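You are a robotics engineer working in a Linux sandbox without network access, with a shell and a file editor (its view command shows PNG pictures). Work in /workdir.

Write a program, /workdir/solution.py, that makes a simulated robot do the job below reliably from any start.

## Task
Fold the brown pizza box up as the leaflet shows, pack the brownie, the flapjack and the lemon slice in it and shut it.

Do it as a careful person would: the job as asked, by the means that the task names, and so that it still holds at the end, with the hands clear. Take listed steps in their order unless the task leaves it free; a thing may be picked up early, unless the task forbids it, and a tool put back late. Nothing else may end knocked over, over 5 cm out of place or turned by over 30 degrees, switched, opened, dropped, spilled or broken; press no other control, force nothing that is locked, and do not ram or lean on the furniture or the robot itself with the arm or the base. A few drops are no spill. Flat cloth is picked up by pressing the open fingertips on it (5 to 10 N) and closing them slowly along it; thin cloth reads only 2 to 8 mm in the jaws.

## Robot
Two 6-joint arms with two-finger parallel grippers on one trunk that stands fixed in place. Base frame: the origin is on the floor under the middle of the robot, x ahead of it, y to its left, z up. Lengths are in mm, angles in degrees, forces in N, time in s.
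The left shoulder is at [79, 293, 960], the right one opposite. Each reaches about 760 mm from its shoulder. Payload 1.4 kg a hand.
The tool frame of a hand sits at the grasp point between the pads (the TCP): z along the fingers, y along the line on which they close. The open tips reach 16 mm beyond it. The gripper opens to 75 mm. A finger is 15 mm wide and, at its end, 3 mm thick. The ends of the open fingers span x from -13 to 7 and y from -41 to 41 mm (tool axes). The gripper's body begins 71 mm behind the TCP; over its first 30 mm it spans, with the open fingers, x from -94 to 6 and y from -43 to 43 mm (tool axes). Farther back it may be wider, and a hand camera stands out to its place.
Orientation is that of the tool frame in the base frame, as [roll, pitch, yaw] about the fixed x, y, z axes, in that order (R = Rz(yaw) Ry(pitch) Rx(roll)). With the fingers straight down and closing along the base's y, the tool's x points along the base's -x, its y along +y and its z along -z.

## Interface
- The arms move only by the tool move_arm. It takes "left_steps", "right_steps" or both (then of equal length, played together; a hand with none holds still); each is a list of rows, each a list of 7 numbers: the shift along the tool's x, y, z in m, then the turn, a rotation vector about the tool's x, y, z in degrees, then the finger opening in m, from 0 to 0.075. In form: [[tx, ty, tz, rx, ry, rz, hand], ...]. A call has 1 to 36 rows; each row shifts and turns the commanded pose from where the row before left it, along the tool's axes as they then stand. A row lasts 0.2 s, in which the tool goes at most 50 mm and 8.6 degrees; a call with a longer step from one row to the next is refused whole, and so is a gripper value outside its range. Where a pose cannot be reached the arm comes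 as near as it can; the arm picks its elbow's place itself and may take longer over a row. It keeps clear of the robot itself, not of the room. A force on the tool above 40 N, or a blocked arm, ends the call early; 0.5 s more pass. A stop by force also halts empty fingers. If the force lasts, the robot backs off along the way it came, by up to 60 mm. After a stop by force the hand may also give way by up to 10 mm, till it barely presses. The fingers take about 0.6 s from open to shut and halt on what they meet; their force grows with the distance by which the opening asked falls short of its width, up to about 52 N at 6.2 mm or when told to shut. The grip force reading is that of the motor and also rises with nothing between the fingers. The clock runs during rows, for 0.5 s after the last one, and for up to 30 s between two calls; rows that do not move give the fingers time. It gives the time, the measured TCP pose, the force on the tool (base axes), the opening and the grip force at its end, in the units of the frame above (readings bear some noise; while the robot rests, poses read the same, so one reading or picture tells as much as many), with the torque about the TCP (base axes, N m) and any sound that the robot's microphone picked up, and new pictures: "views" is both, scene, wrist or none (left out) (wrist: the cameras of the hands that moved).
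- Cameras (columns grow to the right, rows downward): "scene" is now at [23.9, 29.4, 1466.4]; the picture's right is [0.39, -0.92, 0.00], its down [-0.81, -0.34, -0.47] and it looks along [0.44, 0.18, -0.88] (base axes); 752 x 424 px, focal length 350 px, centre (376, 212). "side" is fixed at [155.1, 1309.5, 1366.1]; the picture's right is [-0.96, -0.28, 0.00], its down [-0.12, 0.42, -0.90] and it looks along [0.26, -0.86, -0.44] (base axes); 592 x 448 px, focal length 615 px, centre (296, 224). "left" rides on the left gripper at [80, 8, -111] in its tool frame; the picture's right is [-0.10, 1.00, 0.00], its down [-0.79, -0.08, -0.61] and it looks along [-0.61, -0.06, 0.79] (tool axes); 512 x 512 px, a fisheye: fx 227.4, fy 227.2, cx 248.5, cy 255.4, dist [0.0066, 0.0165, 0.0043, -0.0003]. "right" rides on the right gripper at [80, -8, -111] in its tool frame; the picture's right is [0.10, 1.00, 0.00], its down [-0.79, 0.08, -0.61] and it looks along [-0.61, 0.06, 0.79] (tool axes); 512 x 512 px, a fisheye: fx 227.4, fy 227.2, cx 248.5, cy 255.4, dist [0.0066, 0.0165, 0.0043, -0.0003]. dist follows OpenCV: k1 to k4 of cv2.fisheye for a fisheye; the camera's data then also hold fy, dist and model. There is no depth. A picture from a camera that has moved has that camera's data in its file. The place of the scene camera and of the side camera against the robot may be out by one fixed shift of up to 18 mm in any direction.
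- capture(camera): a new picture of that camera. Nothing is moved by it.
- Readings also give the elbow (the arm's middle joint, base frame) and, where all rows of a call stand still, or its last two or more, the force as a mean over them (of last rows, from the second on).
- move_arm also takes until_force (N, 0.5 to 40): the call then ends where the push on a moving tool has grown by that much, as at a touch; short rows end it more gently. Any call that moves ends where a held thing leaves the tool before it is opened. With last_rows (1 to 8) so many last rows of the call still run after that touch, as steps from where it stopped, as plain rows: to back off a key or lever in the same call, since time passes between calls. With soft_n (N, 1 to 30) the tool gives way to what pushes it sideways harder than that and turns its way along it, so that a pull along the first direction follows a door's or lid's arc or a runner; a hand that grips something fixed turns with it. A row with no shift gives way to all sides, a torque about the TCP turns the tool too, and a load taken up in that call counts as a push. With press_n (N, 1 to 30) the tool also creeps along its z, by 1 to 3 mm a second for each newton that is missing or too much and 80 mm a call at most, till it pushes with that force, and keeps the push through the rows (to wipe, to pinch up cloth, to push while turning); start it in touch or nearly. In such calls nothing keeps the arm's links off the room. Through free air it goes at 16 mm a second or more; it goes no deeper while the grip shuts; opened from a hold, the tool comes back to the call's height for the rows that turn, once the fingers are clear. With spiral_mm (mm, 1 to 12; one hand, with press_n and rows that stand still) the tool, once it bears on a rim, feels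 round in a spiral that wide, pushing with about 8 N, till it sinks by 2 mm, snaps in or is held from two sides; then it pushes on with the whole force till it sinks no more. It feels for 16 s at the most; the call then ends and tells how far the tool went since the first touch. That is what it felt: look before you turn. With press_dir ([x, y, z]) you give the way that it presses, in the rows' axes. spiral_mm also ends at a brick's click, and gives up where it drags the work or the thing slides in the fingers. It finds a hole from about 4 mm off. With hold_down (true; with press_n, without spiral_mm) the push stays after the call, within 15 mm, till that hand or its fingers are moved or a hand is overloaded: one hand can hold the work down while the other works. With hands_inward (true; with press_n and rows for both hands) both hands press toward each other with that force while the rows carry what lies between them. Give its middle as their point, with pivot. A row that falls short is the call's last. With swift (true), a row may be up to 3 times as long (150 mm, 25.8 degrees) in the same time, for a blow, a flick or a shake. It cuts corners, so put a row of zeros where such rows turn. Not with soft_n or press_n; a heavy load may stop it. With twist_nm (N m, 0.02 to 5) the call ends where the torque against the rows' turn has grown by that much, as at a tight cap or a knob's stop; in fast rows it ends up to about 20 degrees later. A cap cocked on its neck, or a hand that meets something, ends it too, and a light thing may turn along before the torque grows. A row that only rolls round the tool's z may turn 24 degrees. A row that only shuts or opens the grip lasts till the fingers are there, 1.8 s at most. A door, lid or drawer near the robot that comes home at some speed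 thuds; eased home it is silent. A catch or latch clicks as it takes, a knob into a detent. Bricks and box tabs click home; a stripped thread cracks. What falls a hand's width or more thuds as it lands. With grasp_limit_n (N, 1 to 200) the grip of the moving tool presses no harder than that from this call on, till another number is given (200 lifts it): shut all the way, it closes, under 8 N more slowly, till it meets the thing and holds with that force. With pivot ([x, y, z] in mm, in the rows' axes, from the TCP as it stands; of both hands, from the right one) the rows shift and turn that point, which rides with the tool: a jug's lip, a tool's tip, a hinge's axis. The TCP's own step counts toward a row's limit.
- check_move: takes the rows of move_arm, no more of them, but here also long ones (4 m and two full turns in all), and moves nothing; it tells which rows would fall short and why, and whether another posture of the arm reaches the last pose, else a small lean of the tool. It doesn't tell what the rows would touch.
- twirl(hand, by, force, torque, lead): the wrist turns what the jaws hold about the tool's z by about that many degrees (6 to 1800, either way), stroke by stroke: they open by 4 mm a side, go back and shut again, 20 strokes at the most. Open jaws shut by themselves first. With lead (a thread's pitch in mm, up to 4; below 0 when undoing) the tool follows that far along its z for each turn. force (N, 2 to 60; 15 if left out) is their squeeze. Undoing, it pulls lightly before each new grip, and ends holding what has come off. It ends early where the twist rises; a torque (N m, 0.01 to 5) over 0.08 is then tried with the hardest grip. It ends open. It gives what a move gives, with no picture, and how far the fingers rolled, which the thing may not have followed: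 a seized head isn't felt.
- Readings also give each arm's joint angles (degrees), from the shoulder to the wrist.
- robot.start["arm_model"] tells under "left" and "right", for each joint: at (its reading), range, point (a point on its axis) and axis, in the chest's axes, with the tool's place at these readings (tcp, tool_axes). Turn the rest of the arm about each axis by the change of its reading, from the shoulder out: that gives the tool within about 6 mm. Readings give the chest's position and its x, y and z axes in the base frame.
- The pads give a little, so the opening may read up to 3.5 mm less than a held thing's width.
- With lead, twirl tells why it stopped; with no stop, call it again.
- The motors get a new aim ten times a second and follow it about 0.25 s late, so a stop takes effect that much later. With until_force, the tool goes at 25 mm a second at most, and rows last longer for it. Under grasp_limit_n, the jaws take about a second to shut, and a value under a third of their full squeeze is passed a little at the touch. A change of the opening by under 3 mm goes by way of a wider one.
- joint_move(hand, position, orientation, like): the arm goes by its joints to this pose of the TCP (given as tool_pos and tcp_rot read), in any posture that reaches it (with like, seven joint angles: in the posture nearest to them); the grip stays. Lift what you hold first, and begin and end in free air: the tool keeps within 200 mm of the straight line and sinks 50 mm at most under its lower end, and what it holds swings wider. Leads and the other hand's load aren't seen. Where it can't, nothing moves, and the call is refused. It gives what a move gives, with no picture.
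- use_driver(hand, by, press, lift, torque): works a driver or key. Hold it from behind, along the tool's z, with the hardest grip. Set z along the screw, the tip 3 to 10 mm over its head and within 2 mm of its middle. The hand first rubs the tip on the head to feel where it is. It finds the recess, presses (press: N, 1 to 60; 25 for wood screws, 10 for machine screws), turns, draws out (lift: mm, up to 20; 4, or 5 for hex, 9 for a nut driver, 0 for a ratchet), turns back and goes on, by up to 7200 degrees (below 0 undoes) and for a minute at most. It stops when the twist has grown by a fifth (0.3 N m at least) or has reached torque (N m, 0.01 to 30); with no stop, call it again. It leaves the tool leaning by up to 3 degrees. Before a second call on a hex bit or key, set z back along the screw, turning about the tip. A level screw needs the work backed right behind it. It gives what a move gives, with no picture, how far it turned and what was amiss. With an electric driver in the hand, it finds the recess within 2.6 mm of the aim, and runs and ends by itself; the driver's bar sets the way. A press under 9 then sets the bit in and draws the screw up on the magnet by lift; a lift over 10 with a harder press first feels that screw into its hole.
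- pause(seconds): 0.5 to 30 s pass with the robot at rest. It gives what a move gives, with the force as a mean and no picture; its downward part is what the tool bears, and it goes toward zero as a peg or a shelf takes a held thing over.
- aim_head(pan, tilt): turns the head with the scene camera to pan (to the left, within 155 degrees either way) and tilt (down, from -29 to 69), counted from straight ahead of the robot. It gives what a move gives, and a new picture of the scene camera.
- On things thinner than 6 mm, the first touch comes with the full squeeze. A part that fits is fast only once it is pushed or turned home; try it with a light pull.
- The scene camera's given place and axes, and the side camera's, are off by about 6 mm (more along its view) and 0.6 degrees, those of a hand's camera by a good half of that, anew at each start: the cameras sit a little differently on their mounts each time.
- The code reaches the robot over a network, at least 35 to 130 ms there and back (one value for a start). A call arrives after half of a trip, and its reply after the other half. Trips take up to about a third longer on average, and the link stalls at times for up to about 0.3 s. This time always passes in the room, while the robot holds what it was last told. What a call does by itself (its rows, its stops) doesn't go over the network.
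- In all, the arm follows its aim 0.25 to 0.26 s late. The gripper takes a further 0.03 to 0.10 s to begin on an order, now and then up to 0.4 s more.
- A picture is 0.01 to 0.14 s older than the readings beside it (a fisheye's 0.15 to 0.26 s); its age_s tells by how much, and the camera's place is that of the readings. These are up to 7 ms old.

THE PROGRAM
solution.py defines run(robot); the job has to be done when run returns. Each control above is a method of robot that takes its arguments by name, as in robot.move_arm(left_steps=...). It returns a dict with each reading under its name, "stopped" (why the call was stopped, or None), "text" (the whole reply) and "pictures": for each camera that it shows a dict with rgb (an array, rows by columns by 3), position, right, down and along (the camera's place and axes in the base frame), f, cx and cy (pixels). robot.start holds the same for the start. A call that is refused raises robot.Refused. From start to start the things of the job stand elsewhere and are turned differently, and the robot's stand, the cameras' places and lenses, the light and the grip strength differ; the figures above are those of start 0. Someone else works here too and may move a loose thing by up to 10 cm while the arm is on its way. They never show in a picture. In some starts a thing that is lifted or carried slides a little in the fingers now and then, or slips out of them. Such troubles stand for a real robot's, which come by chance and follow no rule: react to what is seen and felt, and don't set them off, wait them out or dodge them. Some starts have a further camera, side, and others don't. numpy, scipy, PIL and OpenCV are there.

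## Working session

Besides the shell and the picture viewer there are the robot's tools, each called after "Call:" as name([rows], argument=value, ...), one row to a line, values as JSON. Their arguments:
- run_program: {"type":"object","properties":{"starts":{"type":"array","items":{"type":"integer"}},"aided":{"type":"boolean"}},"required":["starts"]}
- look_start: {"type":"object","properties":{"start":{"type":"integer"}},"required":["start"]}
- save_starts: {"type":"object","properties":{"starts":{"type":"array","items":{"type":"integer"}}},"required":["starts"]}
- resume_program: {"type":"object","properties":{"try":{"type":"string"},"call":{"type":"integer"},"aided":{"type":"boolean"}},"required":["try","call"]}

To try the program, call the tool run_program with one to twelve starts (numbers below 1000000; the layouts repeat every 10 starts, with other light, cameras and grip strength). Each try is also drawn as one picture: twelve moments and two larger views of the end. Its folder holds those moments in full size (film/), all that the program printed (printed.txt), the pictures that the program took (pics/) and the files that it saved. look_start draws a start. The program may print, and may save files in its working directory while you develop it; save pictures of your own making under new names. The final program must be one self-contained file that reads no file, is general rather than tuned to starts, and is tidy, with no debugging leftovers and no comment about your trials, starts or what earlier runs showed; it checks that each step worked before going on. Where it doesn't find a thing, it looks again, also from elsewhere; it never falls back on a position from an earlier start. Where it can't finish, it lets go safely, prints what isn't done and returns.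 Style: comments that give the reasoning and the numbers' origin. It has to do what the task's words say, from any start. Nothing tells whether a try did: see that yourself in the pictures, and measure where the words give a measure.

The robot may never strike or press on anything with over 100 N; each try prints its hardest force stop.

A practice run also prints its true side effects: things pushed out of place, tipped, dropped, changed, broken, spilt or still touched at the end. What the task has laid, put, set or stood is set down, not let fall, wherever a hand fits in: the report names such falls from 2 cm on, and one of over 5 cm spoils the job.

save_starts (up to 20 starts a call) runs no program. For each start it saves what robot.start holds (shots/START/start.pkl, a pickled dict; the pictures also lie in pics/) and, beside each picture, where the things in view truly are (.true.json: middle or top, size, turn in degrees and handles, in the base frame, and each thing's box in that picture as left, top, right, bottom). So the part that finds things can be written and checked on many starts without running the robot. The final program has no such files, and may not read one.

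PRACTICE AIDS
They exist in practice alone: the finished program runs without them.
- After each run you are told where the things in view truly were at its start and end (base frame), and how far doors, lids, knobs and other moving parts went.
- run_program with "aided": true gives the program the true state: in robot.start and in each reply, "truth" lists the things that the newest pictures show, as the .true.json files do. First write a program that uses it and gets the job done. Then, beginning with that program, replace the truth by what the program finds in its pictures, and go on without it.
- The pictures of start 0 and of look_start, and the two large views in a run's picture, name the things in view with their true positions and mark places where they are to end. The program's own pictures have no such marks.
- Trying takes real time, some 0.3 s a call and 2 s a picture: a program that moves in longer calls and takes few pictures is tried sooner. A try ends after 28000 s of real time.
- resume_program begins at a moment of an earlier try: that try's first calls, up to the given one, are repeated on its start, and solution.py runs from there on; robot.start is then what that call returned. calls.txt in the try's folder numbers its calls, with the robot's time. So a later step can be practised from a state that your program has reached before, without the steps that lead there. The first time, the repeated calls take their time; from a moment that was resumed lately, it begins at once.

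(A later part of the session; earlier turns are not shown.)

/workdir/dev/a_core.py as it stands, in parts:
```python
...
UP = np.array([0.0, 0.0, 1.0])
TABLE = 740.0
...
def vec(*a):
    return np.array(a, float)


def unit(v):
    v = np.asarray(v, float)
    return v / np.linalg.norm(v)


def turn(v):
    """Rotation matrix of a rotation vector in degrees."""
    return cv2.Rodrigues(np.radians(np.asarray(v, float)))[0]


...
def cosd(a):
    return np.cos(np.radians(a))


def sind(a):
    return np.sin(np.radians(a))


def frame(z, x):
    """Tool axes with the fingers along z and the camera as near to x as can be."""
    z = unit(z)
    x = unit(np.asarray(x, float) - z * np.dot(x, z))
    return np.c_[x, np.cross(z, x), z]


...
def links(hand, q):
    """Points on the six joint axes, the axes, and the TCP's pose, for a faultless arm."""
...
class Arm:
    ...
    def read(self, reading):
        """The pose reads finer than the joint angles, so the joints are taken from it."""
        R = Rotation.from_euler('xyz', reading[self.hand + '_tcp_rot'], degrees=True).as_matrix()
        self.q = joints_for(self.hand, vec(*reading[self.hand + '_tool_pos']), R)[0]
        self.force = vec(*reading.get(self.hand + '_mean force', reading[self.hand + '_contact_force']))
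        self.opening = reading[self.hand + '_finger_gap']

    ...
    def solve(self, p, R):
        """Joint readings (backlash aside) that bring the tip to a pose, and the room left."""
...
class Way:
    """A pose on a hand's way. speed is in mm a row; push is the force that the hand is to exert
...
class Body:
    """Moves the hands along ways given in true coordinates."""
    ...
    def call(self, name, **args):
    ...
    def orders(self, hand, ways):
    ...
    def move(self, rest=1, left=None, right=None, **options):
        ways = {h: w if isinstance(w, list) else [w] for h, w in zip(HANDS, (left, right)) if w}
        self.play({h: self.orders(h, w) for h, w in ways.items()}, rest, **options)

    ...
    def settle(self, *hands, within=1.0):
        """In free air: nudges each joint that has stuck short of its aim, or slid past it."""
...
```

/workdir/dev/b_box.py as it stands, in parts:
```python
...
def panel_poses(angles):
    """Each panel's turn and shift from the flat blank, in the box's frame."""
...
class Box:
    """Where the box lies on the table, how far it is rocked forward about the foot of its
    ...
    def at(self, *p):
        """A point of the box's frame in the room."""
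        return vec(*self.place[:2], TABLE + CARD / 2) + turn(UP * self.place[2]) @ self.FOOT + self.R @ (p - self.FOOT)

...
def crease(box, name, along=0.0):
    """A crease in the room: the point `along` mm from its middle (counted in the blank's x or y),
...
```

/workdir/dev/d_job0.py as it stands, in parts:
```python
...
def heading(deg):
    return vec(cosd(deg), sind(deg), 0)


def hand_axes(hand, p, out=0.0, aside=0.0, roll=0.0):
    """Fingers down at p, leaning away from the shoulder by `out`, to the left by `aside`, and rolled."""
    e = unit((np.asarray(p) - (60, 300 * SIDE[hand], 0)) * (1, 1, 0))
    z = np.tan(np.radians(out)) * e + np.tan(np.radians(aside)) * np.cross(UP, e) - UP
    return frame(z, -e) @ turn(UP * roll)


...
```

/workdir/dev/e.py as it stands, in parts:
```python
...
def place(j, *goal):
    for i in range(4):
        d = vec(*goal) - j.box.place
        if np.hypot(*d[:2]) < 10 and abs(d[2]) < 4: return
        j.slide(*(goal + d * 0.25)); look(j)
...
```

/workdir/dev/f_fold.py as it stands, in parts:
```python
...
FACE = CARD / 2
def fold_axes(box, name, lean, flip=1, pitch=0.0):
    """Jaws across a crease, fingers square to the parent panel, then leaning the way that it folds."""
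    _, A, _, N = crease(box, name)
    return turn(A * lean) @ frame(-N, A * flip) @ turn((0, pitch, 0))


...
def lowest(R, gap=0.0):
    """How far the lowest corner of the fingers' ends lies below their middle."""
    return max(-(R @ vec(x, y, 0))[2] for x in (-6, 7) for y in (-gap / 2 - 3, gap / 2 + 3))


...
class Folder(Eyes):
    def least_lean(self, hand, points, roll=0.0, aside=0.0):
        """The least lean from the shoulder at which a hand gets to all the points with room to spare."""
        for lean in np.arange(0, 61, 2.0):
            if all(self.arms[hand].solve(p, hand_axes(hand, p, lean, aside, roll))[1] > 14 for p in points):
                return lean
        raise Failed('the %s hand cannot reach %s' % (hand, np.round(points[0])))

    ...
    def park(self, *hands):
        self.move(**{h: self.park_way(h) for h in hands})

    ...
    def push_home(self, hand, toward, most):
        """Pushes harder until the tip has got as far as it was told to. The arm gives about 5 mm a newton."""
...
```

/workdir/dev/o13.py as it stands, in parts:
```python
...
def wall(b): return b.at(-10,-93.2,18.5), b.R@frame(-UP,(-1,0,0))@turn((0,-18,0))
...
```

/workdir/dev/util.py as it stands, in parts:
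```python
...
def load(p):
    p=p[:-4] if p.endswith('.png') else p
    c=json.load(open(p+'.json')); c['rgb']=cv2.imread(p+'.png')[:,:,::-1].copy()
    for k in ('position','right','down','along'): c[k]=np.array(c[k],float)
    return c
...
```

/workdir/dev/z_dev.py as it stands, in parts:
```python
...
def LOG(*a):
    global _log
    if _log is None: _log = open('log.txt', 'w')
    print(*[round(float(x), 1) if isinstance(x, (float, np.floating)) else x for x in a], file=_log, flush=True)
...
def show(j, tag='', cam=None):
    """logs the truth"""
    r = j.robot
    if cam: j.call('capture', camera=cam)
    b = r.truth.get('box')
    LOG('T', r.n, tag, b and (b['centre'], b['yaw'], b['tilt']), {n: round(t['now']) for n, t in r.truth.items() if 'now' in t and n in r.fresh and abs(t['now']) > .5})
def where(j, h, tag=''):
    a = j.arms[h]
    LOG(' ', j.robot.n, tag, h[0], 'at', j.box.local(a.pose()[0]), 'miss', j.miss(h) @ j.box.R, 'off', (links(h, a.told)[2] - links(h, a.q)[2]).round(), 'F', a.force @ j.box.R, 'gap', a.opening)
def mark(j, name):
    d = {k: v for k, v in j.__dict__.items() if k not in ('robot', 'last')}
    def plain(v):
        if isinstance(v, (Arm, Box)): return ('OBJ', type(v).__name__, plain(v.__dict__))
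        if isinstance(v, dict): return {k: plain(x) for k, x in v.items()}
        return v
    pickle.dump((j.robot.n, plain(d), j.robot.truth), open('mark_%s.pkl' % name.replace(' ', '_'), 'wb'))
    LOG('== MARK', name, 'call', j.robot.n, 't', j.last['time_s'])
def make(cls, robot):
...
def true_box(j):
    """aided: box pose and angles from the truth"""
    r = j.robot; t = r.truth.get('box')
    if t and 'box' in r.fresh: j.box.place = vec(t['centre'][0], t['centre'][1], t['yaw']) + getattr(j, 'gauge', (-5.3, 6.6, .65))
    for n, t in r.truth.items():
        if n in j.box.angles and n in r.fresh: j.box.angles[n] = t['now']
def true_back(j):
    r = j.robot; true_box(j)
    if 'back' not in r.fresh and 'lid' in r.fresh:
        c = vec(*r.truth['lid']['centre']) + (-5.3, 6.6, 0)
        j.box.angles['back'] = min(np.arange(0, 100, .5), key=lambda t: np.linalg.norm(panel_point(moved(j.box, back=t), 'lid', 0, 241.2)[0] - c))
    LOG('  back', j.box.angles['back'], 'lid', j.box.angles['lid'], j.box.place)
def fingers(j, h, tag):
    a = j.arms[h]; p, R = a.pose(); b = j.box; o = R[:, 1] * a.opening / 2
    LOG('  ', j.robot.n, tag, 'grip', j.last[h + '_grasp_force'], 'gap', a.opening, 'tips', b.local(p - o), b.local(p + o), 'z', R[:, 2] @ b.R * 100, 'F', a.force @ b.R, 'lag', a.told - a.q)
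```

```bash
cd /workdir/dev; cat > g_lid.py <<'EOF'


def moved(box, place=None, rock=None, **angles):
    """The same box at another place, or with some creases at other angles."""
    other = Box(*(box.place if place is None else place), box.rock if rock is None else rock)
    other.angles = {**box.angles, **angles}
    return other


def panel_point(box, name, x, y, z=0.0):
    """A point of the flat blank in the room, and its panel's axes."""
    R, t = panel_poses(box.angles)[name]
    return box.at(*(R @ vec(x, y, z) + t)), box.R @ R


class Lidder(Folder):
    grip = (-10, -18)

    def wall_way(self, box, z=0.0, **more):
        """The right hand's pose on the rolled wall."""
        along, pitch = self.grip
        return Way(box.at(along, -93.2, 18.5 + z), box.R @ frame(-UP, (-1, 0, 0)) @ turn((0, pitch, 0)), **more)

    def take_wall(self, along=-10, pitch=-18):
        box, self.grip = self.box, (along, pitch)
        self.move(right=[self.wall_way(box, z=80, gap=45, free=True), self.wall_way(box, z=48)])
        self.settle('right', within=2)
        self.move(right=self.wall_way(box, speed=15))
        self.settle('right', within=1.5)
        self.move(right=self.wall_way(box, gap=0), rest=4)
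        fingers(self, 'right', 'wall')

    def carry(self, *place, rock=0.0):
        box = self.box
        n = int(max(np.hypot(*(place - box.place)[:2]) / 15, abs(place[2] - box.place[2]) / 4, abs(rock - box.rock) / 2)) + 1
        self.move(right=[self.wall_way(moved(box, box.place + (place - box.place) * t, box.rock + (rock - box.rock) * t))
                         for t in np.linspace(0, 1, n + 1)[1:]])
        box.place, box.rock = vec(*place), rock

    def raise_lid(self):
        box = self.box

        def way(back, lid, off=0.0, **more):
            edge, P = panel_point(moved(box, back=back, lid=lid), 'flap', 0, 378.8, -FACE)
            tilt = np.clip(back + lid - 85, -45, -5)
            R = fold_axes(box, 'back', tilt, -1, -20)
            down = turn(box.R[:, 0] * tilt) @ -UP
            return Way(edge + 25 * (down if back + lid < 80 else -P[:, 1]) + (off + 6) * np.cross(box.R[:, 0], down), R, 0, **more)
        first = way(6, 0)
        out = box.R[:, 1]
        self.move(left=[Way(first.p + 50 * out + 80 * UP, first.R, 0, free=True), Way(first.p + 50 * out, first.R)],
                  right=self.wall_way(moved(box, rock=7), speed=5))
        self.move(left=way(6, 0, speed=15))
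        self.move(left=[way(t, t / 6) for t in range(10, 31, 5)], right=self.wall_way(box, speed=5))
        self.move(left=[way(t, t / 6) for t in range(35, 91, 5)] + [way(90, t) for t in (20, 25)])
        where(self, 'left'); show(self, '', 'left')
        self.call('pause', seconds=10)
        last = way(35, 8, 15)
        self.move(left=[way(t, t / 5) for t in range(80, 39, -10)] + [last, Way(last.p + 70 * UP, last.R)])
        show(self, 'set', 'scene')

    def fold_wing(self, name, first, beta=22, until=153):
        box = self.box

        def way(t, out=0.0, gap=None, twist=0.0, **more):
            C, A, O, _ = crease(box, name, 55)
            along = panel_point(box, 'lid', 0, 0)[1][:, 1]
            d = turn(A * t) @ O
            R = frame(-along * cosd(beta) - d * sind(beta), -d)
            return Way(C + 33 * d - out * R[:, 2], R, gap, twist=twist * A, **more)
        self.move(left=[way(first, 80, 60, free=True), way(first, 40)])
        self.settle('left', within=2)
        self.move(left=way(first))
        self.move(left=way(first, gap=0), rest=4)
        fingers(self, 'left', 'pinched')
        self.move(left=[way(t, twist=0.25) for t in np.linspace(first, until, 17)[1:]])
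        fingers(self, 'left', 'over'); show(self, '', 'left')
        self.call('pause', seconds=8)
        self.move(left=[way(t) for t in np.linspace(until, 90, 8)[1:]])
        self.move(left=way(90, gap=35), rest=3)
        self.move(left=way(90, 70))
        show(self, 'set', 'left')

    def fold_flap(self, until=130):
        box = self.box

        def way(t, out=0.0, gap=None, twist=0.0, **more):
            C, A, O, _ = crease(moved(box, back=box.angles['back'] - np.interp(t, (50, 110), (0, 10))), 'flap', -20)
            d = turn(A * t) @ O
            return Way(C + (16 + out) * d, frame(-d, -A) @ turn((0, -30, 0)), gap, twist=twist * A, **more)
        self.move(left=[way(10, 80, 60, free=True), way(10, 45)])
        self.settle('left', within=2)
        self.move(left=way(10))
        self.move(left=way(10, gap=0), rest=4)
        fingers(self, 'left', 'pinched'); show(self, '', 'left')
        self.move(left=[way(t, twist=0.25) for t in np.linspace(10, until, 15)[1:]])
        fingers(self, 'left', 'over'); show(self, '', 'left')
        self.call('pause', seconds=8)
        self.move(left=[way(t) for t in np.linspace(until, 70, 8)[1:]])
        self.move(left=way(70, gap=40), rest=3)
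        self.move(left=way(70, 70))
        show(self, 'set', 'left')

    def shut(self):
        box = self.box
        X, Y = box.R[:, 0], box.R[:, 1]

        def behind(back, lid, off=0.0, force=0.0, **more):
            """The left fingers on the lid's outer face, 95 mm from its crease."""
            p, P = panel_point(moved(box, back=back, lid=lid), 'lid', 0, 149.5 + 95, -FACE - 2 - off)
            tilt = np.interp(back + lid, (40, 90, 160), (-72, -40, -20))
            return Way(p, fold_axes(box, 'back', tilt, -1, -15), 0, push=force * P[:, 2], **more)

        def corner(lid, flap, off=0.0, force=0.0, down=0.0, **more):
            """The right fingers astride the lid's front edge: one on the lid, one on the flap."""
            now = moved(box, back=88, lid=lid + 2, flap=flap)
            upper, P = panel_point(now, 'lid', 0, 333 - 25, -FACE)
            lower, Q = panel_point(now, 'flap', 0, 333 + 33, -FACE)
            w = unit(upper - lower)
            return Way((upper + lower) / 2 - off * P[:, 2], frame(-np.cross(X, w), -X) @ turn((0, -20, 0)),
                       np.linalg.norm(upper - lower), push=force * Q[:, 2] + down * P[:, 2], **more)
        rest = box.angles['back'], box.angles['lid']
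        first = behind(*rest, 25)
        self.move(left=[Way(first.p + 130 * Y + 20 * UP, first.R, 0, free=True), first])
        self.move(left=[behind(t, rest[1] + (t - rest[0]) / 6, force=min((t - rest[0]) / 10, 1.7)) for t in np.linspace(rest[0], 90, 10)])
        where(self, 'left', 'up'); show(self, '', 'left')
        self.move(left=[behind(90, t, force=2.4) for t in np.arange(22, 53, 6)])
        where(self, 'left', 'half'); show(self, '', 'scene'); mark(self, 'N')
        self.move(right=self.wall_way(box, gap=30), rest=3)
        out = self.wall_way(box, z=48)
        self.move(right=[Way(out.p - 25 * X, out.R), Way(out.p - 25 * X - 90 * Y, out.R)])
        self.move(left=[behind(90, t, force=2.4) for t in (57, 62, 66)])
        where(self, 'left', 'low'); show(self, '', 'right')
        flap = box.angles['flap']
        self.move(right=[corner(66, flap, 70, free=True), corner(66, flap, 30)])
        self.settle('right', within=2)
        self.move(right=[corner(66, flap, speed=10), corner(68, flap, down=1.5)])
        fingers(self, 'right', 'astride'); show(self, '', 'right')
        p, R = self.arms['left'].aim
        fence, F = box.at(0, 96.6 + FACE + 3 + 7, 25), fold_axes(box, 'back', -5, -1, -10)
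        self.move(left=[Way(p + 30 * UP, R), Way(fence + 30 * Y + 70 * UP, F), Way(fence + 20 * Y, F), Way(fence, F, speed=6, push=-Y)])
        where(self, 'left', 'fence'); show(self, '', 'right'); mark(self, 'O')
        self.move(right=[corner(69, t, force=7 * min((t - flap) / 18, 1), down=2) for t in np.linspace(flap, 108, 8)[1:]],
                  left=Way(fence, F, push=-6.5 * Y))
        fingers(self, 'right', 'tucked'); where(self, 'right'); where(self, 'left'); show(self, '', 'right')
        self.push_home('right', Y, 4)
        fingers(self, 'right', 'tucked'); where(self, 'right'); where(self, 'left'); show(self, '', 'right')
        self.move(right=[corner(t, 108, force=7, down=3) for t in (72, 75, 78, 80)])
        fingers(self, 'right', 'in'); where(self, 'right'); show(self, '', 'right'); mark(self, 'P')
        # The lower finger steps back; the upper one pushes the lid home.
        w = corner(80, 108)
        tip = w.p + w.gap / 2 * w.R[:, 1] * np.sign(w.R[:, 1] @ Y)
        R = fold_axes(box, 'back', 15, -1, -20)
        off = 32 * R[:, 1] * np.sign(R[:, 1] @ Y)
        self.move(right=Way(tip - off, R, 64, push=-3 * UP, speed=6), left=Way(fence, F, push=-2 * Y))
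        fingers(self, 'right', 'free'); show(self, '', 'right')
        tip[2] = TABLE + 56
        self.move(right=[Way(tip - off, R, push=-4 * UP, speed=6), Way(tip - off, R, push=-10 * UP)])
        fingers(self, 'right', 'home'); show(self, '', 'right'); mark(self, 'Q')
        self.call('pause', seconds=10)
        self.move(left=[Way(fence + 15 * Y, F), Way(fence + 25 * Y + 100 * UP, F)])
        self.move(right=[Way(tip - off, R), Way(tip - off + 100 * UP, R, speed=10)])
        show(self, 'left alone', 'right')
        self.call('pause', seconds=10)
        show(self, 'later', 'right')
EOF
cat > e2.py <<'EOF'
def upd(j):
    b = j.box; show(j, '', 'scene'); keep = b.place.copy(); true_back(j); b.place = keep
def run(robot):
    j = make(Lidder, robot); b = j.box
    b.angles['wing+'] = 89
    j.carry(440, 30, 45, rock=11)
    j.fold_wing('wing-', 0); mark(j, 'K2')
    j.carry(435, 95, -12); upd(j); mark(j, 'L')
    j.fold_flap(); upd(j); mark(j, 'M')
EOF
../mk -r 063 K f_fold.py g_lid.py e2.py && ./dry; cat >> e2.py <<'EOF'
    b.angles['flap'] = b.angles['flap'] if b.angles['flap'] > 30 else 70
    j.park('left'); j.carry(420, 100, 5)
    j.move(right=j.wall_way(b, gap=40), rest=3); j.move(right=j.wall_way(b, z=60)); j.take_wall(-55, -40); mark(j, 'M2')
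    j.shut()
EOF
../mk -r 063 K f_fold.py g_lid.py e2.py && ./dry
```

```text
resume 063_start4 call 272
left run:1098 fold_wing:928 6 [ 246.  101. 1031.] [46.  3. 85. 81. 87.  0.]
left run:1100 fold_flap:938 5 [ 419.  218. 1013.] [  3.  25.  65.  82.  63. -18.]
dry ok
resume 063_start4 call 272
left run:1098 fold_wing:928 6 [ 246.  101. 1031.] [46.  3. 85. 81. 87.  0.]
left run:1100 fold_flap:938 5 [ 419.  218. 1013.] [  3.  25.  65.  82.  63. -18.]
left run:1104 shut:971 -2 [347. 434. 900.] [-40.  43.  74.  89.  52. -37.]Traceback (most recent call last):
  File "/workdir/dev/./dry", line 26, in <module>
    try: S.run(Rb())
         ~~~~~^^^^^^
  File "/workdir/solution.py", line 1104, in run
    j.shut()
    ~~~~~~^^
  File "/workdir/solution.py", line 971, in shut
    self.move(left=[Way(first.p + 130 * Y + 20 * UP, first.R, 0, free=True), first])
    ~~~~~~~~~^^^^^^^^^^^^^^^^^^^^^^^^^^^^^^^^^^^^^^^^^^^^^^^^^^^^^^^^^^^^^^^^^^^^^^^
  File "/workdir/solution.py", line 254, in move
    self.play({h: self.orders(h, w) for h, w in ways.items()}, rest, **options)
                  ~~~~~~~~~~~^^^^^^
  File "/workdir/solution.py", line 219, in orders
    out.append((arm.order(p, R, push0 + (w.push - push0) * t), gap0 + (gap - gap0) * t))
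                ~~~~~~~~~^^^^^^^^^^^^^^^^^^^^^^^^^^^^^^^^^^^^
  File "/workdir/dev/./dry", line 23, in order
    rooms[self.hand]=min(rooms.get(self.hand,99),r); q=o(self,p,R,push)
                                                       ~^^^^^^^^^^^^^^^
  File "/workdir/solution.py", line 151, in order
    raise Failed('the %s hand cannot reach %s' % (self.hand, np.round(p)))
solution.Failed: the left hand cannot reach [347. 434. 900.]
```

```bash
cd /workdir/dev; python3 - <<'EOF'
s=open('g_lid.py').read()
s=s.replace("""0, 149.5 + 95, -FACE - 2 - off)
            tilt = np.interp(back + lid, (40, 90, 160), (-72, -40, -20))""","""0, 149.5 + np.interp(back + lid, (95, 125), (158, 95)),
                               -FACE - np.interp(back + lid, (50, 85), (9, 2)) - off)
            tilt = np.interp(back + lid, (40, 90, 160), (-45, -36, -20))""")
s=s.replace("[Way(first.p + 130 * Y + 20 * UP, first.R, 0, free=True), first]","[Way(first.p + 35 * Y + 45 * UP, first.R, 0, free=True), first]")
s=s.replace("way(first, 80, 60, free=True), way(first, 40)","way(first, 60, 60, free=True), way(first, 40)").replace("self.move(left=way(90, 70))","self.move(left=way(90, 45))")
s=s.replace("way(10, 80, 60, free=True), way(10, 45)","way(10, 60, 60, free=True), way(10, 45)").replace("self.move(left=way(70, 70))","self.move(left=way(70, 50))")
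open('g_lid.py','w').write(s)
EOF
../mk -r 063 K f_fold.py g_lid.py e2.py && ./dry
```

```text
resume 063_start4 call 272
left run:1099 fold_wing:928 12 [ 249.   98. 1006.] [46.  2. 91. 76. 87.  0.]
left run:1101 fold_flap:938 12 [383. 173. 995.] [ 13.  18.  77.  75.  68. -13.]
dry ok
```

```bash
cd /workdir/dev; python3 - <<'EOF'
s=open('g_lid.py').read()
s=s.replace("[way(first, 60, 60, free=True), way(first, 40)]","[way(first + 20, 100, 60, free=True), way(first, 40)]").replace("self.move(left=way(90, 45))","self.move(left=[way(90, 45), way(45, 100)])")
open('g_lid.py','w').write(s)
s=open('e2.py').read()
s=s.replace("    j.carry(440, 30, 45, rock=11)","    j.park('left'); j.carry(440, 30, 45, rock=11)").replace("    j.carry(435, 95, -12)","    j.park('left'); j.carry(435, 95, -12)")
open('e2.py','w').write(s)
EOF
../mk -r 063 K f_fold.py g_lid.py e2.py && ./dry
```

```text
resume 063_start4 call 272
left run:1099 fold_wing:918 5 [ 167.   86. 1036.] [ 89.  -4.  98.  82. 118. -23.]
left run:1099 fold_wing:928 2 [ 195.   82. 1049.] [ 74.   1.  86.  85. 108. -14.]
left run:1100 park:701 3 [ 214.   96. 1044.] [ 68.   1.  87.  85. 107. -13.]
left run:1101 fold_flap:938 12 [478. 396. 974.] [-27.  37.  60.  75.  46. -29.]
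dry ok
```

```bash
cd /workdir/dev; python3 - <<'EOF'
s=open('g_lid.py').read()
s=s.replace("[way(first + 20, 100, 60, free=True), way(first, 40)]","[way(t, 48, 60, free=t == come[0]) for t in come]").replace("self.move(left=[way(90, 45), way(45, 100)])","self.move(left=way(90, 48))")
s=s.replace("def fold_wing(self, name, first, beta=22, until=153):\n        box = self.box","def fold_wing(self, name, come, beta=22, until=153):\n        box, first = self.box, 0")
s=s.replace("    def raise_lid(self):","""    def high_way(self, hand, x, y):
        p = vec(x, y, 1030)
        return Way(p, hand_axes(hand, p, 32), free=True)

    def raise_lid(self):""")
open('g_lid.py','w').write(s)
s=open('e2.py').read()
s=s.replace("j.park('left'); j.carry(440, 30, 45, rock=11)","j.move(left=j.high_way('left', 380, 150)); j.carry(440, 30, 45, rock=11)").replace("j.fold_wing('wing-', 0)","j.fold_wing('wing-', (75, 50, 25, 0))").replace("j.park('left'); j.carry(435, 95, -12)","j.carry(440, 30, 45); j.move(left=j.high_way('left', 320, 280)); j.carry(435, 95, -12)")
s=s.replace("    j.park('left'); j.carry(420, 100, 5)","    j.move(left=j.high_way('left', 350, 330)); j.park('left'); j.carry(420, 100, 5)")
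open('e2.py','w').write(s)
EOF
../mk -r 063 K f_fold.py g_lid.py e2.py && ./dry
cat > ../lg <<'EOF'
#!/bin/bash
# lg [width] [all]
f=$(ls -d /workdir/runs/* | tail -1)/log.txt
sed "s/  */ /g; s/\[ /[/g; s/ \]/]/g; s/'//g; s/\.0\b//g; s/back ear/be/g; s/front ear/fe/g; s/: / /g" $f | if [ -z "$2" ]; then sed -E 's/(side.|fe.|be.) (8[4-9]|9[0-2])(, )?//g; s/front (89|90|91)(, )?//; s/top 7[6-9](, )?//; s/inner 10[1-4](, )?//'; else cat; fi | cut -c1-${1:-200}
EOF
```

```text
resume 063_start4 call 272
left run:1103 fold_wing:922 11 [ 238.   90. 1008.] [55.  2. 91. 76. 94. -6.]
left run:1103 fold_wing:932 11 [ 248.   99. 1009.] [46.  2. 90. 76. 87.  0.]
left run:1105 fold_flap:942 12 [478. 396. 974.] [-27.  37.  60.  75.  46. -29.]
dry ok
```

Call:
resume_program(try="063_start4", call=272, aided=true)

```text
start 4: the program crashed; ended at 614 s after 54 calls; force stops 0; side effects: bake box lid is still touched; bake box flap is still touched; bake box does not stay where it was left; picture: runs/064_start4/film.png
truly, at the start (base frame, mm): brown pizza box middle [389.0, 133.0, 741.0], turned -11.0 degrees; brownie middle [327.0, -165.0, 750.0], turned 137.0 degrees; brown pizza box inside top [389.0, 135.0, 743.0], turned -11.0 degrees; flapjack middle [475.0, -177.0, 750.0], turned 128.0 degrees; lemon slice middle [594.0, -144.0, 750.0], turned 126.0 degrees; brown pizza box left side middle [273.0, 156.0, 741.0], turned to 0.0 degrees (shut 90.0, open 0.0); brown pizza box back wall middle [412.0, 254.0, 741.0], turned to -0.0 degrees (shut 90.0, open 0.0); brown pizza box left back ear middle [296.0, 276.0, 741.0], turned to 0.0 degrees (shut 90.0, open 0.0); brown pizza box right side middle [505.0, 110.0, 741.0], turned to 0.0 degrees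 (shut 90.0, open 0.0); brown pizza box front wall middle [365.0, 12.0, 741.0], turned to -0.0 degrees (shut 90.0, open 0.0); brown pizza box left front ear middle [249.0, 35.0, 741.0], turned to -0.0 degrees (shut 90.0, open 0.0); brown pizza box right back ear middle [528.0, 230.0, 741.0], turned to 0.0 degrees (shut 90.0, open 0.0); brown pizza box wall top middle [359.0, -17.0, 741.0], turned to -0.0 degrees (shut 90.0, open 0.0); brown pizza box lid middle [435.0, 370.0, 741.0], turned to 0.0 degrees (shut 90.0, open 0.0); brown pizza box left lid wing middle [330.0, 394.0, 741.0], turned to 0.0 degrees (shut 90.0, open 0.0); brown pizza box inner wall middle [353.0, -46.0, 741.0], turned to -0.0 degrees (shut 90.0, open 0.0)
truly, at the end (base frame, mm): brown pizza box middle [456.0, 99.0, 742.0], turned 0.0 degrees; brownie middle [327.0, -165.0, 750.0], turned 137.0 degrees; brown pizza box inside top [456.0, 101.0, 744.0], turned 0.0 degrees; flapjack middle [475.0, -177.0, 750.0], turned 128.0 degrees; lemon slice middle [594.0, -144.0, 750.0], turned 126.0 degrees; brown pizza box lid middle [456.0, 119.0, 836.0], turned to 68.5 degrees (shut 90.0, open 0.0); brown pizza box lid flap middle [456.0, 41.0, 900.0], turned to -69.1 degrees (shut 90.0, open 0.0); brown pizza box left lid wing middle [369.0, 107.0, 819.0], turned to 89.2 degrees (shut 90.0, open 0.0); brown pizza box wall top middle [455.0, 6.0, 797.0], turned to 79.1 degrees (shut 90.0, open 0.0); brown pizza box right lid wing middle [544.0, 106.0, 819.0], turned to 89.1 degrees (shut 90.0, open 0.0); brown pizza box back wall middle [457.0, 198.0, 768.0], turned to 84.6 degrees (shut 90.0, open 0.0); brown pizza box left front ear middle [393.0, 6.0, 770.0], turned to 89.9 degrees (shut 90.0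, open 0.0); brown pizza box inner wall middle [455.0, 9.0, 771.0], turned to 100.0 degrees (shut 90.0, open 0.0); brown pizza box front wall middle [455.0, 2.0, 770.0], turned to 89.6 degrees (shut 90.0, open 0.0); brown pizza box left side middle [364.0, 100.0, 769.0], turned to 88.6 degrees (shut 90.0, open 0.0); brown pizza box left back ear middle [394.0, 193.0, 769.0], turned to 89.2 degrees (shut 90.0, open 0.0)
truly, parts that move: brown pizza box left side turns from 90 (shut) to 0 (open) degrees: 0 at the start, 0 to 88.8 on the way, 88.6 at the end; brown pizza box back wall turns from 90 (shut) to 0 (open) degrees: -0 at the start, -0.1 to 90.5 on the way, 84.6 at the end; brown pizza box left back ear turns from 90 (shut) to 0 (open) degrees: 0 at the start, 0 to 90 on the way, 89.2 at the end; brown pizza box right side turns from 90 (shut) to 0 (open) degrees: 0 at the start, 0 to 88.8 on the way, 88.7 at the end; brown pizza box front wall turns from 90 (shut) to 0 (open) degrees: -0 at the start, -0 to 90.4 on the way, 89.6 at the end; brown pizza box left front ear turns from 90 (shut) to 0 (open) degrees: -0 at the start, -0 to 89.9 on the way, 89.9 at the end; brown pizza box right back ear turns from 90 (shut) to 0 (open) degrees: 0 at the start, 0 to 90 on the way, 90 at the end; brown pizza box wall top turns from 90 (shut) to 0 (open) degrees: -0 at the start, -0 to 79.1 on the way, 79.1 at the end
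Traceback (most recent call last):
  File "solution.py", line 1109, in run
    j.shut()
    ~~~~~~^^
  File "solution.py", line 988, in shut
    self.settle('right', within=2)
    ~~~~~~~~~~~^^^^^^^^^^^^^^^^^^^
  File "solution.py", line 281, in settle
    self.play(orders, rest=0)
    ~~~~~~~~~^^^^^^^^^^^^^^^^
  File "solution.py", line 250, in play
    raise Failed('a move was cut short: ' + why)
<run_path>.Failed: a move was cut short: right hand out of reach, approached as far as the arm can: row 1 (row 1: the arm would meet the other arm; short by 19.0 mm and 3.0 degrees)
```

```bash
cd /workdir; ./lg 200; cd dev; ./vw . -n 5 -k 0.6 left right
```

```text
 277 pinched grip 56.4 gap 1.7 tips [-119.2 233.8 138.1] [-119.2 232.5 139.3] z [38.1 -62.3 -68.3] F [-0.4 0.6 2.1] lag [0. -0. 1. -0.3 -0.8 -0.3]
 279 over grip 55.8 gap 1.7 tips [-58.9 226.2 151.4] [-58.1 227.3 150.4] z [-33.4 -49.9 -79.9] F [0.8 -3.7 1.9] lag [-1. -1.4 0.9 -1. -1.5 1.5]
T 280 ([446, 21, 759], 45, 10) {lid 8, wing- 153, flap -9, wing+ 89, }
T 285 set ([447, 21, 758], 44, 10) {lid 9, wing- 89, flap -7, }
== MARK K2 call 285 t 540.3
T 289 ([436, 91, 742], -12, 0) {back 37, wing- 89, flap -7, }
 back 36.7 lid 7.7 [430.7 97.6 -11.3]
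== MARK L call 289 t 548.4
 293 pinched grip 56.2 gap 2.1 tips [-15.9 273.6 173.2] [-15.9 275.3 172.] z [50.2 -50.6 -70.1] F [3.8 4.5 0.5] lag [-0.4 -1.2 0.3 0.1 0.7 -0.5]
T 294 ([436, 90, 742], -13, 0) {lid 9, wing- 89, flap 8, wing+ 89, }
 295 over grip 55.5 gap 2.1 tips [-20.2 280.4 132.9] [-20.2 281. 134.9] z [49.1 84.2 -22.5] F [1.7 -0.7 2.1] lag [0.4 1.1 1.3 -1. 0.4 -1.8]
T 296 ([434, 91, 742], -12, 0) {lid 10, wing- 89, flap 128, wing+ 89, }
T 301 set ([436, 93, 742], -13, 0) {lid 9, wing- 89, flap 68, wing+ 89, }
T 302 ([436, 93, 742], -13, 0) {lid 9, wing- 89, flap 68, wing+ 89, }
 back 34 lid 8.8 [430.7 99.6 -12.3]
== MARK M call 302 t 577.6
 313 wall grip 55.7 gap 8.4 tips [-55.8 -97.5 18.3] [-55.8 -89.1 18.3] z [65.3 -0.1 -75.7] F [0.1 0.1 4.6] lag [-0. 1.3 0.3 0.5 -0.2 0.4]
== MARK M2 call 313 t 595.3
 315 up l at [-4.1 53. 174.3] miss [-4.1 -6.3 -3.6] off [1. -0. -7.] F [-0.3 0.3 2.9] gap 0
T 316 ([423, 92, 742], 4, 0) {back 90, lid 20, wing- 89, flap 68, wing+ 89, }
 # 317 [the right forearm leant on something, up to 11 N]
 317 half l at [14.5 13. 134.5] miss [14.5 -10.9 20.4] off [-11. 2. -26.] F [-1.1 4.4 8.8] gap 0
T 318 ([436, 83, 741], 1, 0) {back 90, lid 43, wing- 89, flap -47, wing+ 89, }
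== MARK N call 318 t 603.3
 # 319 [the right forearm leant on something, up to 4 N]
 321 low l at [7.1 3. 96.8] miss [7.1 -8.2 2.1] off [-5. 3. -10.] F [-3. 1.9 2.] gap 0
T 322 ([434, 82, 741], -4, 0) {back 90, lid 64, wing- 89, flap -7, wing+ 89}
 # 326 [right hand out of reach, approached as far as the arm can row 1 (row 1 the arm would meet the other arm; short by 19 mm and 3 degrees)]
/workdir/runs/064_start4 ['330_left', '336_left', '345_left', '347_left', '353_left', '368_left', '374_right']
```

View /workdir/tmp/a.png

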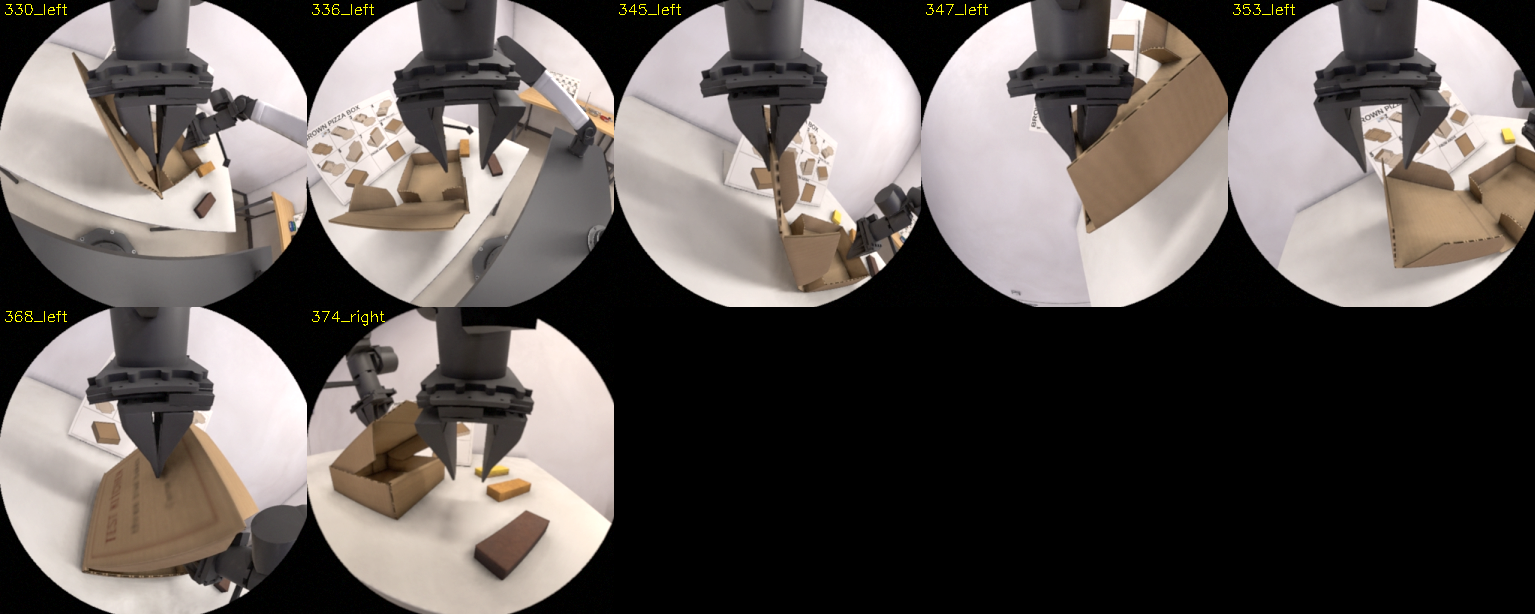

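```bash
cd /workdir/dev; python3 - <<'EOF'
s=open('dry').read()
s=s.replace("try: S.run(Rb())","""G=dict(S.__dict__); src=open('/workdir/dev/plan.py').read(); exec(src[src.index('def hull'):src.index('def fold_axes')]+src[src.index('def plate'):src.index('def path_balls')],G)
import traceback
def here(): return tuple(f'{f.name}:{f.lineno}' for f in traceback.extract_stack() if f.name not in('<module>','move','orders','order','<dictcomp>','play','here'))[-2:]
op=S.Body.play
def play(self,orders,*a,**k):
    for i in range(max(len(o) for o in orders.values())):
        B={}
        for h,arm in self.arms.items():
            q,g=orders[h][min(i,len(orders[h])-1)] if h in orders else (arm.told,arm.gap)
            _,_,p,R=S.links(h,q); B[h]=G['balls'](h,p+R@S.TIP,R,g)[0]
        for tag,v,lim in (('apart',G['apart'](B['left'],B['right']),45),('plate',min(G['plate'](b[:27]) for b in B.values()),38)):
            kk=(tag,)+here()
            if v<lim and v<low.get(kk,(99,))[0]: low[kk]=(round(v),'row',i)
    return op(self,orders,*a,**k)
S.Body.play=play
try: S.run(Rb())""")
open('dry','w').write(s)
EOF
./dry
```

```text
left run:1103 fold_wing:922 11 [ 238.   90. 1008.] [55.  2. 91. 76. 94. -6.]
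left run:1103 fold_wing:932 11 [ 248.   99. 1009.] [46.  2. 90. 76. 87.  0.]
left run:1105 fold_flap:942 12 [478. 396. 974.] [-27.  37.  60.  75.  46. -29.]
plate run:1109 shut:983 19 row 1
plate run:1109 shut:984 31 row 2
apart run:1109 shut:987 26 row 5
apart run:1109 shut:989 37 row 0
dry ok
```

```bash
cd /workdir; python3 - <<'EOF'
import json,glob,numpy as np
for s in range(10):
    T={}
    for f in glob.glob(f'shots/{s}/pics/*.true.json'):
        d=json.load(open(f)); d=d if isinstance(d,list) else d.get('things',d)
        for t in d: T[t['name']]=t
    o=[]
    for n in ('brownie','flapjack','lemon slice'):
        if n not in T: o.append(n+'?'); continue
        t=T[n]; x,y,_=t['centre']; yaw=t['yaw']
        r=np.hypot(x-60,y+300); a=(yaw-np.degrees(np.arctan2(y+300,x-60))+90)%180-90
        o.append(f"({x:.0f},{y:.0f},{yaw:.0f}) r{r:.0f} a{a:.0f} rL{np.hypot(x-60,y-300):.0f}")
    print(s,' | '.join(o))
print(T['brownie']); print([k for k in T if 'box' not in k])
EOF
```

```text
0 (405,-169,-7) r369 a-28 rL582 | (408,-67,-80) r419 a66 rL506 | (685,-142,64) r645 a50 rL765
1 (418,-224,92) r366 a80 rL635 | (545,-190,36) r497 a23 rL689 | (711,-198,18) r659 a9 rL820
2 (374,-317,42) r314 a45 rL692 | (518,-269,28) r459 a24 rL730 | (666,-298,90) r606 a90 rL851
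3 (300,-272,165) r242 a-22 rL620 | (467,-188,-166) r422 a-1 rL635 | (460,-303,-168) r400 a12 rL724
4 (327,-165,137) r299 a-70 rL536 | (475,-177,128) r433 a-69 rL632 | (594,-144,126) r556 a-70 rL694
5 (408,-150,-4) r379 a-27 rL569 | (396,-24,-55) r435 a86 rL467 | (528,-44,160) r533 a-49 rL581
6 (371,-211,83) r323 a67 rL598 | (484,-273,-77) r425 a-81 rL713 | (611,-240,16) r554 a10 rL771
7 (331,-145,-84) r312 a66 rL521 | (580,-145,-82) r543 a81 rL684 | (432,-47,159) r450 a-55 rL509
8 (398,-256,-160) r341 a13 rL651 | (479,-40,124) r493 a-88 rL540 | (634,-75,-105) r617 a54 rL686
9 (409,-139,-82) r384 a73 rL561 | (564,-153,-129) r525 a35 rL678 | (704,-135,-87) r665 a79 rL777
{'name': 'brownie', 'centre': [409.0, -139.0, 750.0], 'size': [100.0, 40.0, 21.0], 'yaw': -82.0, 'tilt': 0, 'foot_top_z': [740.0, 761.0], 'box': [125, 235, 174, 266]}
['brownie', 'flapjack', 'lemon slice']
```

```bash
cd /workdir/dev; cat > h_cake.py <<'EOF'


CAKE = vec(100, 40, 21)
SHOULDER = vec(60, -300, 0)
LEAN = 10          # more, and the fingers' sloping backs would meet the far wall inside the box


def cake_axes(yaw, lean=LEAN):
    """Jaws across a cake whose length lies along `yaw`; the camera is at the end that `yaw` points from."""
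    return frame(-UP, -heading(yaw)) @ turn((0, -lean, 0))


class Packer(Lidder):
    def grasp_yaw(self, x, y, yaw):
        """Of the two ways round to take a cake, the one that leaves the arm more room, and that room."""
        arm = self.arms['right']
        room, best = max((min(arm.solve(vec(x, y, TABLE + z), cake_axes(a))[1] for z in (5, 80)), a) for a in (yaw, yaw + 180))
        return best, room

    def draw_in(self, x, y, to):
        """Presses lightly on a cake that is too far to lift, and draws it nearer."""
        points = [vec(x, y, TABLE + CAKE[2]) + t * vec(to[0] - x, to[1] - y, 0) for t in np.linspace(0, 1, 9)]
        lean = self.least_lean('right', [points[0] + 40 * UP], 90)
        axes = [hand_axes('right', p, lean, 0, 90) for p in points]
        points = [p + lowest(R) * UP for p, R in zip(points, axes)]
        self.move(right=[Way(points[0] + 40 * UP, axes[0], 0, free=True), Way(points[0] + 10 * UP, axes[0], speed=20)])
        self.settle('right', within=2)
        self.move(right=[Way(points[0], axes[0], speed=4), Way(points[0], axes[0], push=-3 * UP)])
        where(self, 'right', 'on cake')
        self.move(right=[Way(p, R, push=3 * (0.5 * unit(p - o) - UP), speed=15) for p, o, R in zip(points[1:], points, axes[1:])])
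        where(self, 'right', 'drawn')
        self.move(right=[Way(points[-1], axes[-1]), Way(points[-1] + 70 * UP, axes[-1])])

    def lift_cake(self, x, y, yaw):
        R, p = cake_axes(self.grasp_yaw(x, y, yaw)[0]), vec(x, y, TABLE + 6)
        self.move(right=[Way(p + 80 * UP, R, 66, free=True), Way(p + 28 * UP, R)])
        self.settle('right', within=2)
        self.move(right=Way(p, R, speed=10))
        self.settle('right', within=1.5)
        self.squeeze('right', 12)
        fingers(self, 'right', 'cake')
        self.move(right=Way(p + 80 * UP, R, speed=20), carrying=True)
        fingers(self, 'right', 'lifted')

    def squeeze(self, hand, force):
        arm = self.arms[hand]
        self.play({hand: [(arm.told, 0.0)]}, rest=6, grasp_limit_n=force)

    def lay_cake(self, slot):
        box = self.box
        R = cake_axes(box.place[2])
        p = box.at(-22, np.clip(slot, -40, 40), FACE + 6)
        self.move(right=Way(p + 77 * UP, R, speed=30, free=True), carrying=True)
        self.settle('right', within=2)
        self.move(right=[Way(p + 6 * UP, R, speed=12), Way(p, R, speed=3), Way(p, R, push=-1.5 * UP)], carrying=True)
        fingers(self, 'right', 'laid')
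        self.play({'right': [(self.arms['right'].told, 48.0)]}, rest=3, grasp_limit_n=200)
        ways = [Way(p + 30 * UP, R, speed=12)]
        if slot:
            out = np.sign(slot) * box.R[:, 1]
            ways += [Way(p + 30 * UP - 34 * out, R, 0), Way(p - 34 * out + 2 * UP, R, speed=12), Way(p + (abs(slot) - 40 - 25) * out + 2 * UP, R, speed=5),
                     Way(p - 20 * out + 2 * UP, R), Way(p - 20 * out + 30 * UP, R)]
        self.move(right=ways + [Way(ways[-1].p + 50 * UP, R)])
EOF
python3 - <<'EOF'
s=open('g_lid.py').read()
a=s.index("        self.move(left=[behind(90, t, force=2.4) for t in np.arange(22, 53, 6)])"); b=s.index("        self.settle('right', within=2)\n        self.move(right=[corner(66, flap, speed=10)")
s=s[:a]+'''        # The right hand turns out of the lid's way about its outer finger, which stays as a stop.
        def stop(tilt, z, gap, off=0.0):
            R = fold_axes(box, 'back', tilt, -1, self.grip[1])
            return Way(box.at(self.grip[0], -98 - off, z) + gap / 2 * turn(X * tilt) @ Y, R, gap)
        self.move(right=[stop(0, 19, 30), stop(5, 42, 36), stop(25, 44, 36), stop(48, 44, 36)])
        where(self, 'right', 'stop'); show(self, '', 'right')
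        self.move(left=[behind(90, t, force=2.0) for t in np.arange(25, 56, 6)])
        where(self, 'left', 'half'); show(self, '', 'right'); mark(self, 'N')
        self.move(right=[stop(48, 48, 36, 20), stop(45, 70, 50, 70)])
        self.move(left=[behind(90, t, force=2.4) for t in (59, 63, 66)])
        where(self, 'left', 'low'); show(self, '', 'right')
        flap = box.angles['flap']
        w = corner(66, flap)
        self.move(right=[Way(w.p - 40 * w.R[:, 2] - 30 * Y, w.R, w.gap), Way(w.p - 30 * w.R[:, 2], w.R)])
'''+s[b:]
s=s.replace("(-45, -36, -20))","(-45, -38, -45))")
open('g_lid.py','w').write(s)
EOF
cat > e2.py <<'EOF'
def upd(j):
    b = j.box; show(j, '', 'scene'); keep = b.place.copy(); true_back(j); b.place = keep
def cake(j, n):
    j.call('capture', camera='right'); t = j.robot.truth[n]; LOG(n, n in j.robot.fresh, t['centre'], t['yaw'], t['tilt'])
    return t['centre'][0] - 5.3, t['centre'][1] + 6.6, t['yaw'] + .65
def run(robot):
    j = make(Packer, robot); b = j.box
    j.move(left=j.high_way('left', 350, 330)); j.park('left'); j.carry(430, 40, 18)
    j.move(right=j.wall_way(b, gap=40), rest=3); j.move(right=j.wall_way(b, z=70))
    for n, slot in (('flapjack', 58), ('brownie', -58), ('lemon slice', 0)):
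        c = cake(j, n)
        if j.grasp_yaw(*c)[1] < 12:
            j.draw_in(c[0], c[1], (480, -190)); c = cake(j, n)
            if c[0] > 560: c = (480, -190, c[2])
        j.lift_cake(*c); j.lay_cake(slot); cake(j, n)
    show(j, '', 'scene'); true_box(j); mark(j, 'M1')
    j.take_wall(); j.carry(420, 90, 5); mark(j, 'M2')
    j.shut()
EOF
../mk -r 064 M f_fold.py g_lid.py h_cake.py e2.py && ./dry
```

```text
resume 064_start4 call 302
right run:1179 lay_cake:1075 2 [397.  71. 826.] [46. 62. 42. 69. 95. 26.]
right run:1179 lay_cake:1077 4 [397.  71. 814.] [46. 62. 44. 66. 95. 26.]
right run:1179 lay_cake:1085 7 [403.  52. 829.] [44. 58. 49. 66. 94. 24.]
dry ok
```

```bash
cd /workdir/dev; sed -i 's/j.carry(430, 40, 18)/j.carry(420, 15, 22)/' e2.py; ../mk -r 064 M f_fold.py g_lid.py h_cake.py e2.py && ./dry
```

```text
resume 064_start4 call 302
dry ok
```

Call:
resume_program(try="064_start4", call=302, aided=true)

```text
start 4: the program ran to its end; ended at 755 s after 108 calls; force stops 0; side effects: bake box flap is still touched; picture: runs/065_start4/film.png
truly, at the start (base frame, mm): brown pizza box middle [389.0, 133.0, 741.0], turned -11.0 degrees; brownie middle [327.0, -165.0, 750.0], turned 137.0 degrees; brown pizza box inside top [389.0, 135.0, 743.0], turned -11.0 degrees; flapjack middle [475.0, -177.0, 750.0], turned 128.0 degrees; lemon slice middle [594.0, -144.0, 750.0], turned 126.0 degrees; brown pizza box left side middle [273.0, 156.0, 741.0], turned to 0.0 degrees (shut 90.0, open 0.0); brown pizza box back wall middle [412.0, 254.0, 741.0], turned to -0.0 degrees (shut 90.0, open 0.0); brown pizza box left back ear middle [296.0, 276.0, 741.0], turned to 0.0 degrees (shut 90.0, open 0.0); brown pizza box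 right side middle [505.0, 110.0, 741.0], turned to 0.0 degrees (shut 90.0, open 0.0); brown pizza box front wall middle [365.0, 12.0, 741.0], turned to -0.0 degrees (shut 90.0, open 0.0); brown pizza box left front ear middle [249.0, 35.0, 741.0], turned to -0.0 degrees (shut 90.0, open 0.0); brown pizza box right back ear middle [528.0, 230.0, 741.0], turned to 0.0 degrees (shut 90.0, open 0.0); brown pizza box wall top middle [359.0, -17.0, 741.0], turned to -0.0 degrees (shut 90.0, open 0.0); brown pizza box lid middle [435.0, 370.0, 741.0], turned to 0.0 degrees (shut 90.0, open 0.0); brown pizza box left lid wing middle [330.0, 394.0, 741.0], turned to 0.0 degrees (shut 90.0, open 0.0); brown pizza box inner wall middle [353.0, -46.0, 741.0], turned to -0.0 degrees (shut 90.0, open 0.0)
truly, at the end (base frame, mm): brown pizza box middle [437.0, 90.0, 741.0], turned 8.0 degrees; brownie middle [428.0, 36.0, 753.0], turned -176.0 degrees; brown pizza box inside top [437.0, 91.0, 743.0], turned 8.0 degrees; flapjack middle [414.0, 138.0, 753.0], turned -174.0 degrees; lemon slice middle [419.0, 84.0, 753.0], turned -173.0 degrees; brown pizza box lid flap middle [447.0, 18.0, 887.0], turned to 50.4 degrees (shut 90.0, open 0.0); brown pizza box wall top middle [450.0, -3.0, 795.0], turned to 81.4 degrees (shut 90.0, open 0.0); brown pizza box lid middle [433.0, 115.0, 844.0], turned to 63.7 degrees (shut 90.0, open 0.0); brown pizza box back wall middle [423.0, 188.0, 768.0], turned to 83.5 degrees (shut 90.0, open 0.0); brown pizza box inner wall middle [449.0, 1.0, 769.0], turned to 97.8 degrees (shut 90.0, open 0.0); brown pizza box front wall middle [450.0, -6.0, 768.0], turned to 89.5 degrees (shut 90.0, open 0.0); brown pizza box left back ear middle [362.0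, 174.0, 768.0], turned to 89.1 degrees (shut 90.0, open 0.0); brown pizza box left front ear middle [388.0, -12.0, 768.0], turned to 89.6 degrees (shut 90.0, open 0.0); brown pizza box right back ear middle [486.0, 191.0, 768.0], turned to 89.1 degrees (shut 90.0, open 0.0); brown pizza box left lid wing middle [349.0, 89.0, 828.0], turned to 89.2 degrees (shut 90.0, open 0.0); brown pizza box right lid wing middle [522.0, 113.0, 828.0], turned to 89.1 degrees (shut 90.0, open 0.0)
truly, parts that move: brown pizza box left side turns from 90 (shut) to 0 (open) degrees: 0 at the start, 0 to 89.1 on the way, 89.1 at the end; brown pizza box back wall turns from 90 (shut) to 0 (open) degrees: -0 at the start, -0 to 90.5 on the way, 83.5 at the end; brown pizza box left back ear turns from 90 (shut) to 0 (open) degrees: 0 at the start, 0 to 90.1 on the way, 89.1 at the end; brown pizza box right side turns from 90 (shut) to 0 (open) degrees: 0 at the start, 0 to 88.8 on the way, 88.8 at the end; brown pizza box front wall turns from 90 (shut) to 0 (open) degrees: -0 at the start, -0 to 90.5 on the way, 89.5 at the end; brown pizza box left front ear turns from 90 (shut) to 0 (open) degrees: -0 at the start, -0 to 90.4 on the way, 89.6 at the end; brown pizza box right back ear turns from 90 (shut) to 0 (open) degrees: 0 at the start, 0 to 90.1 on the way, 89.1 at the end; brown pizza box wall top turns from 90 (shut) to 0 (open) degrees: -0 at the start, -0 to 81.4 on the way, 81.4 at the end
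```

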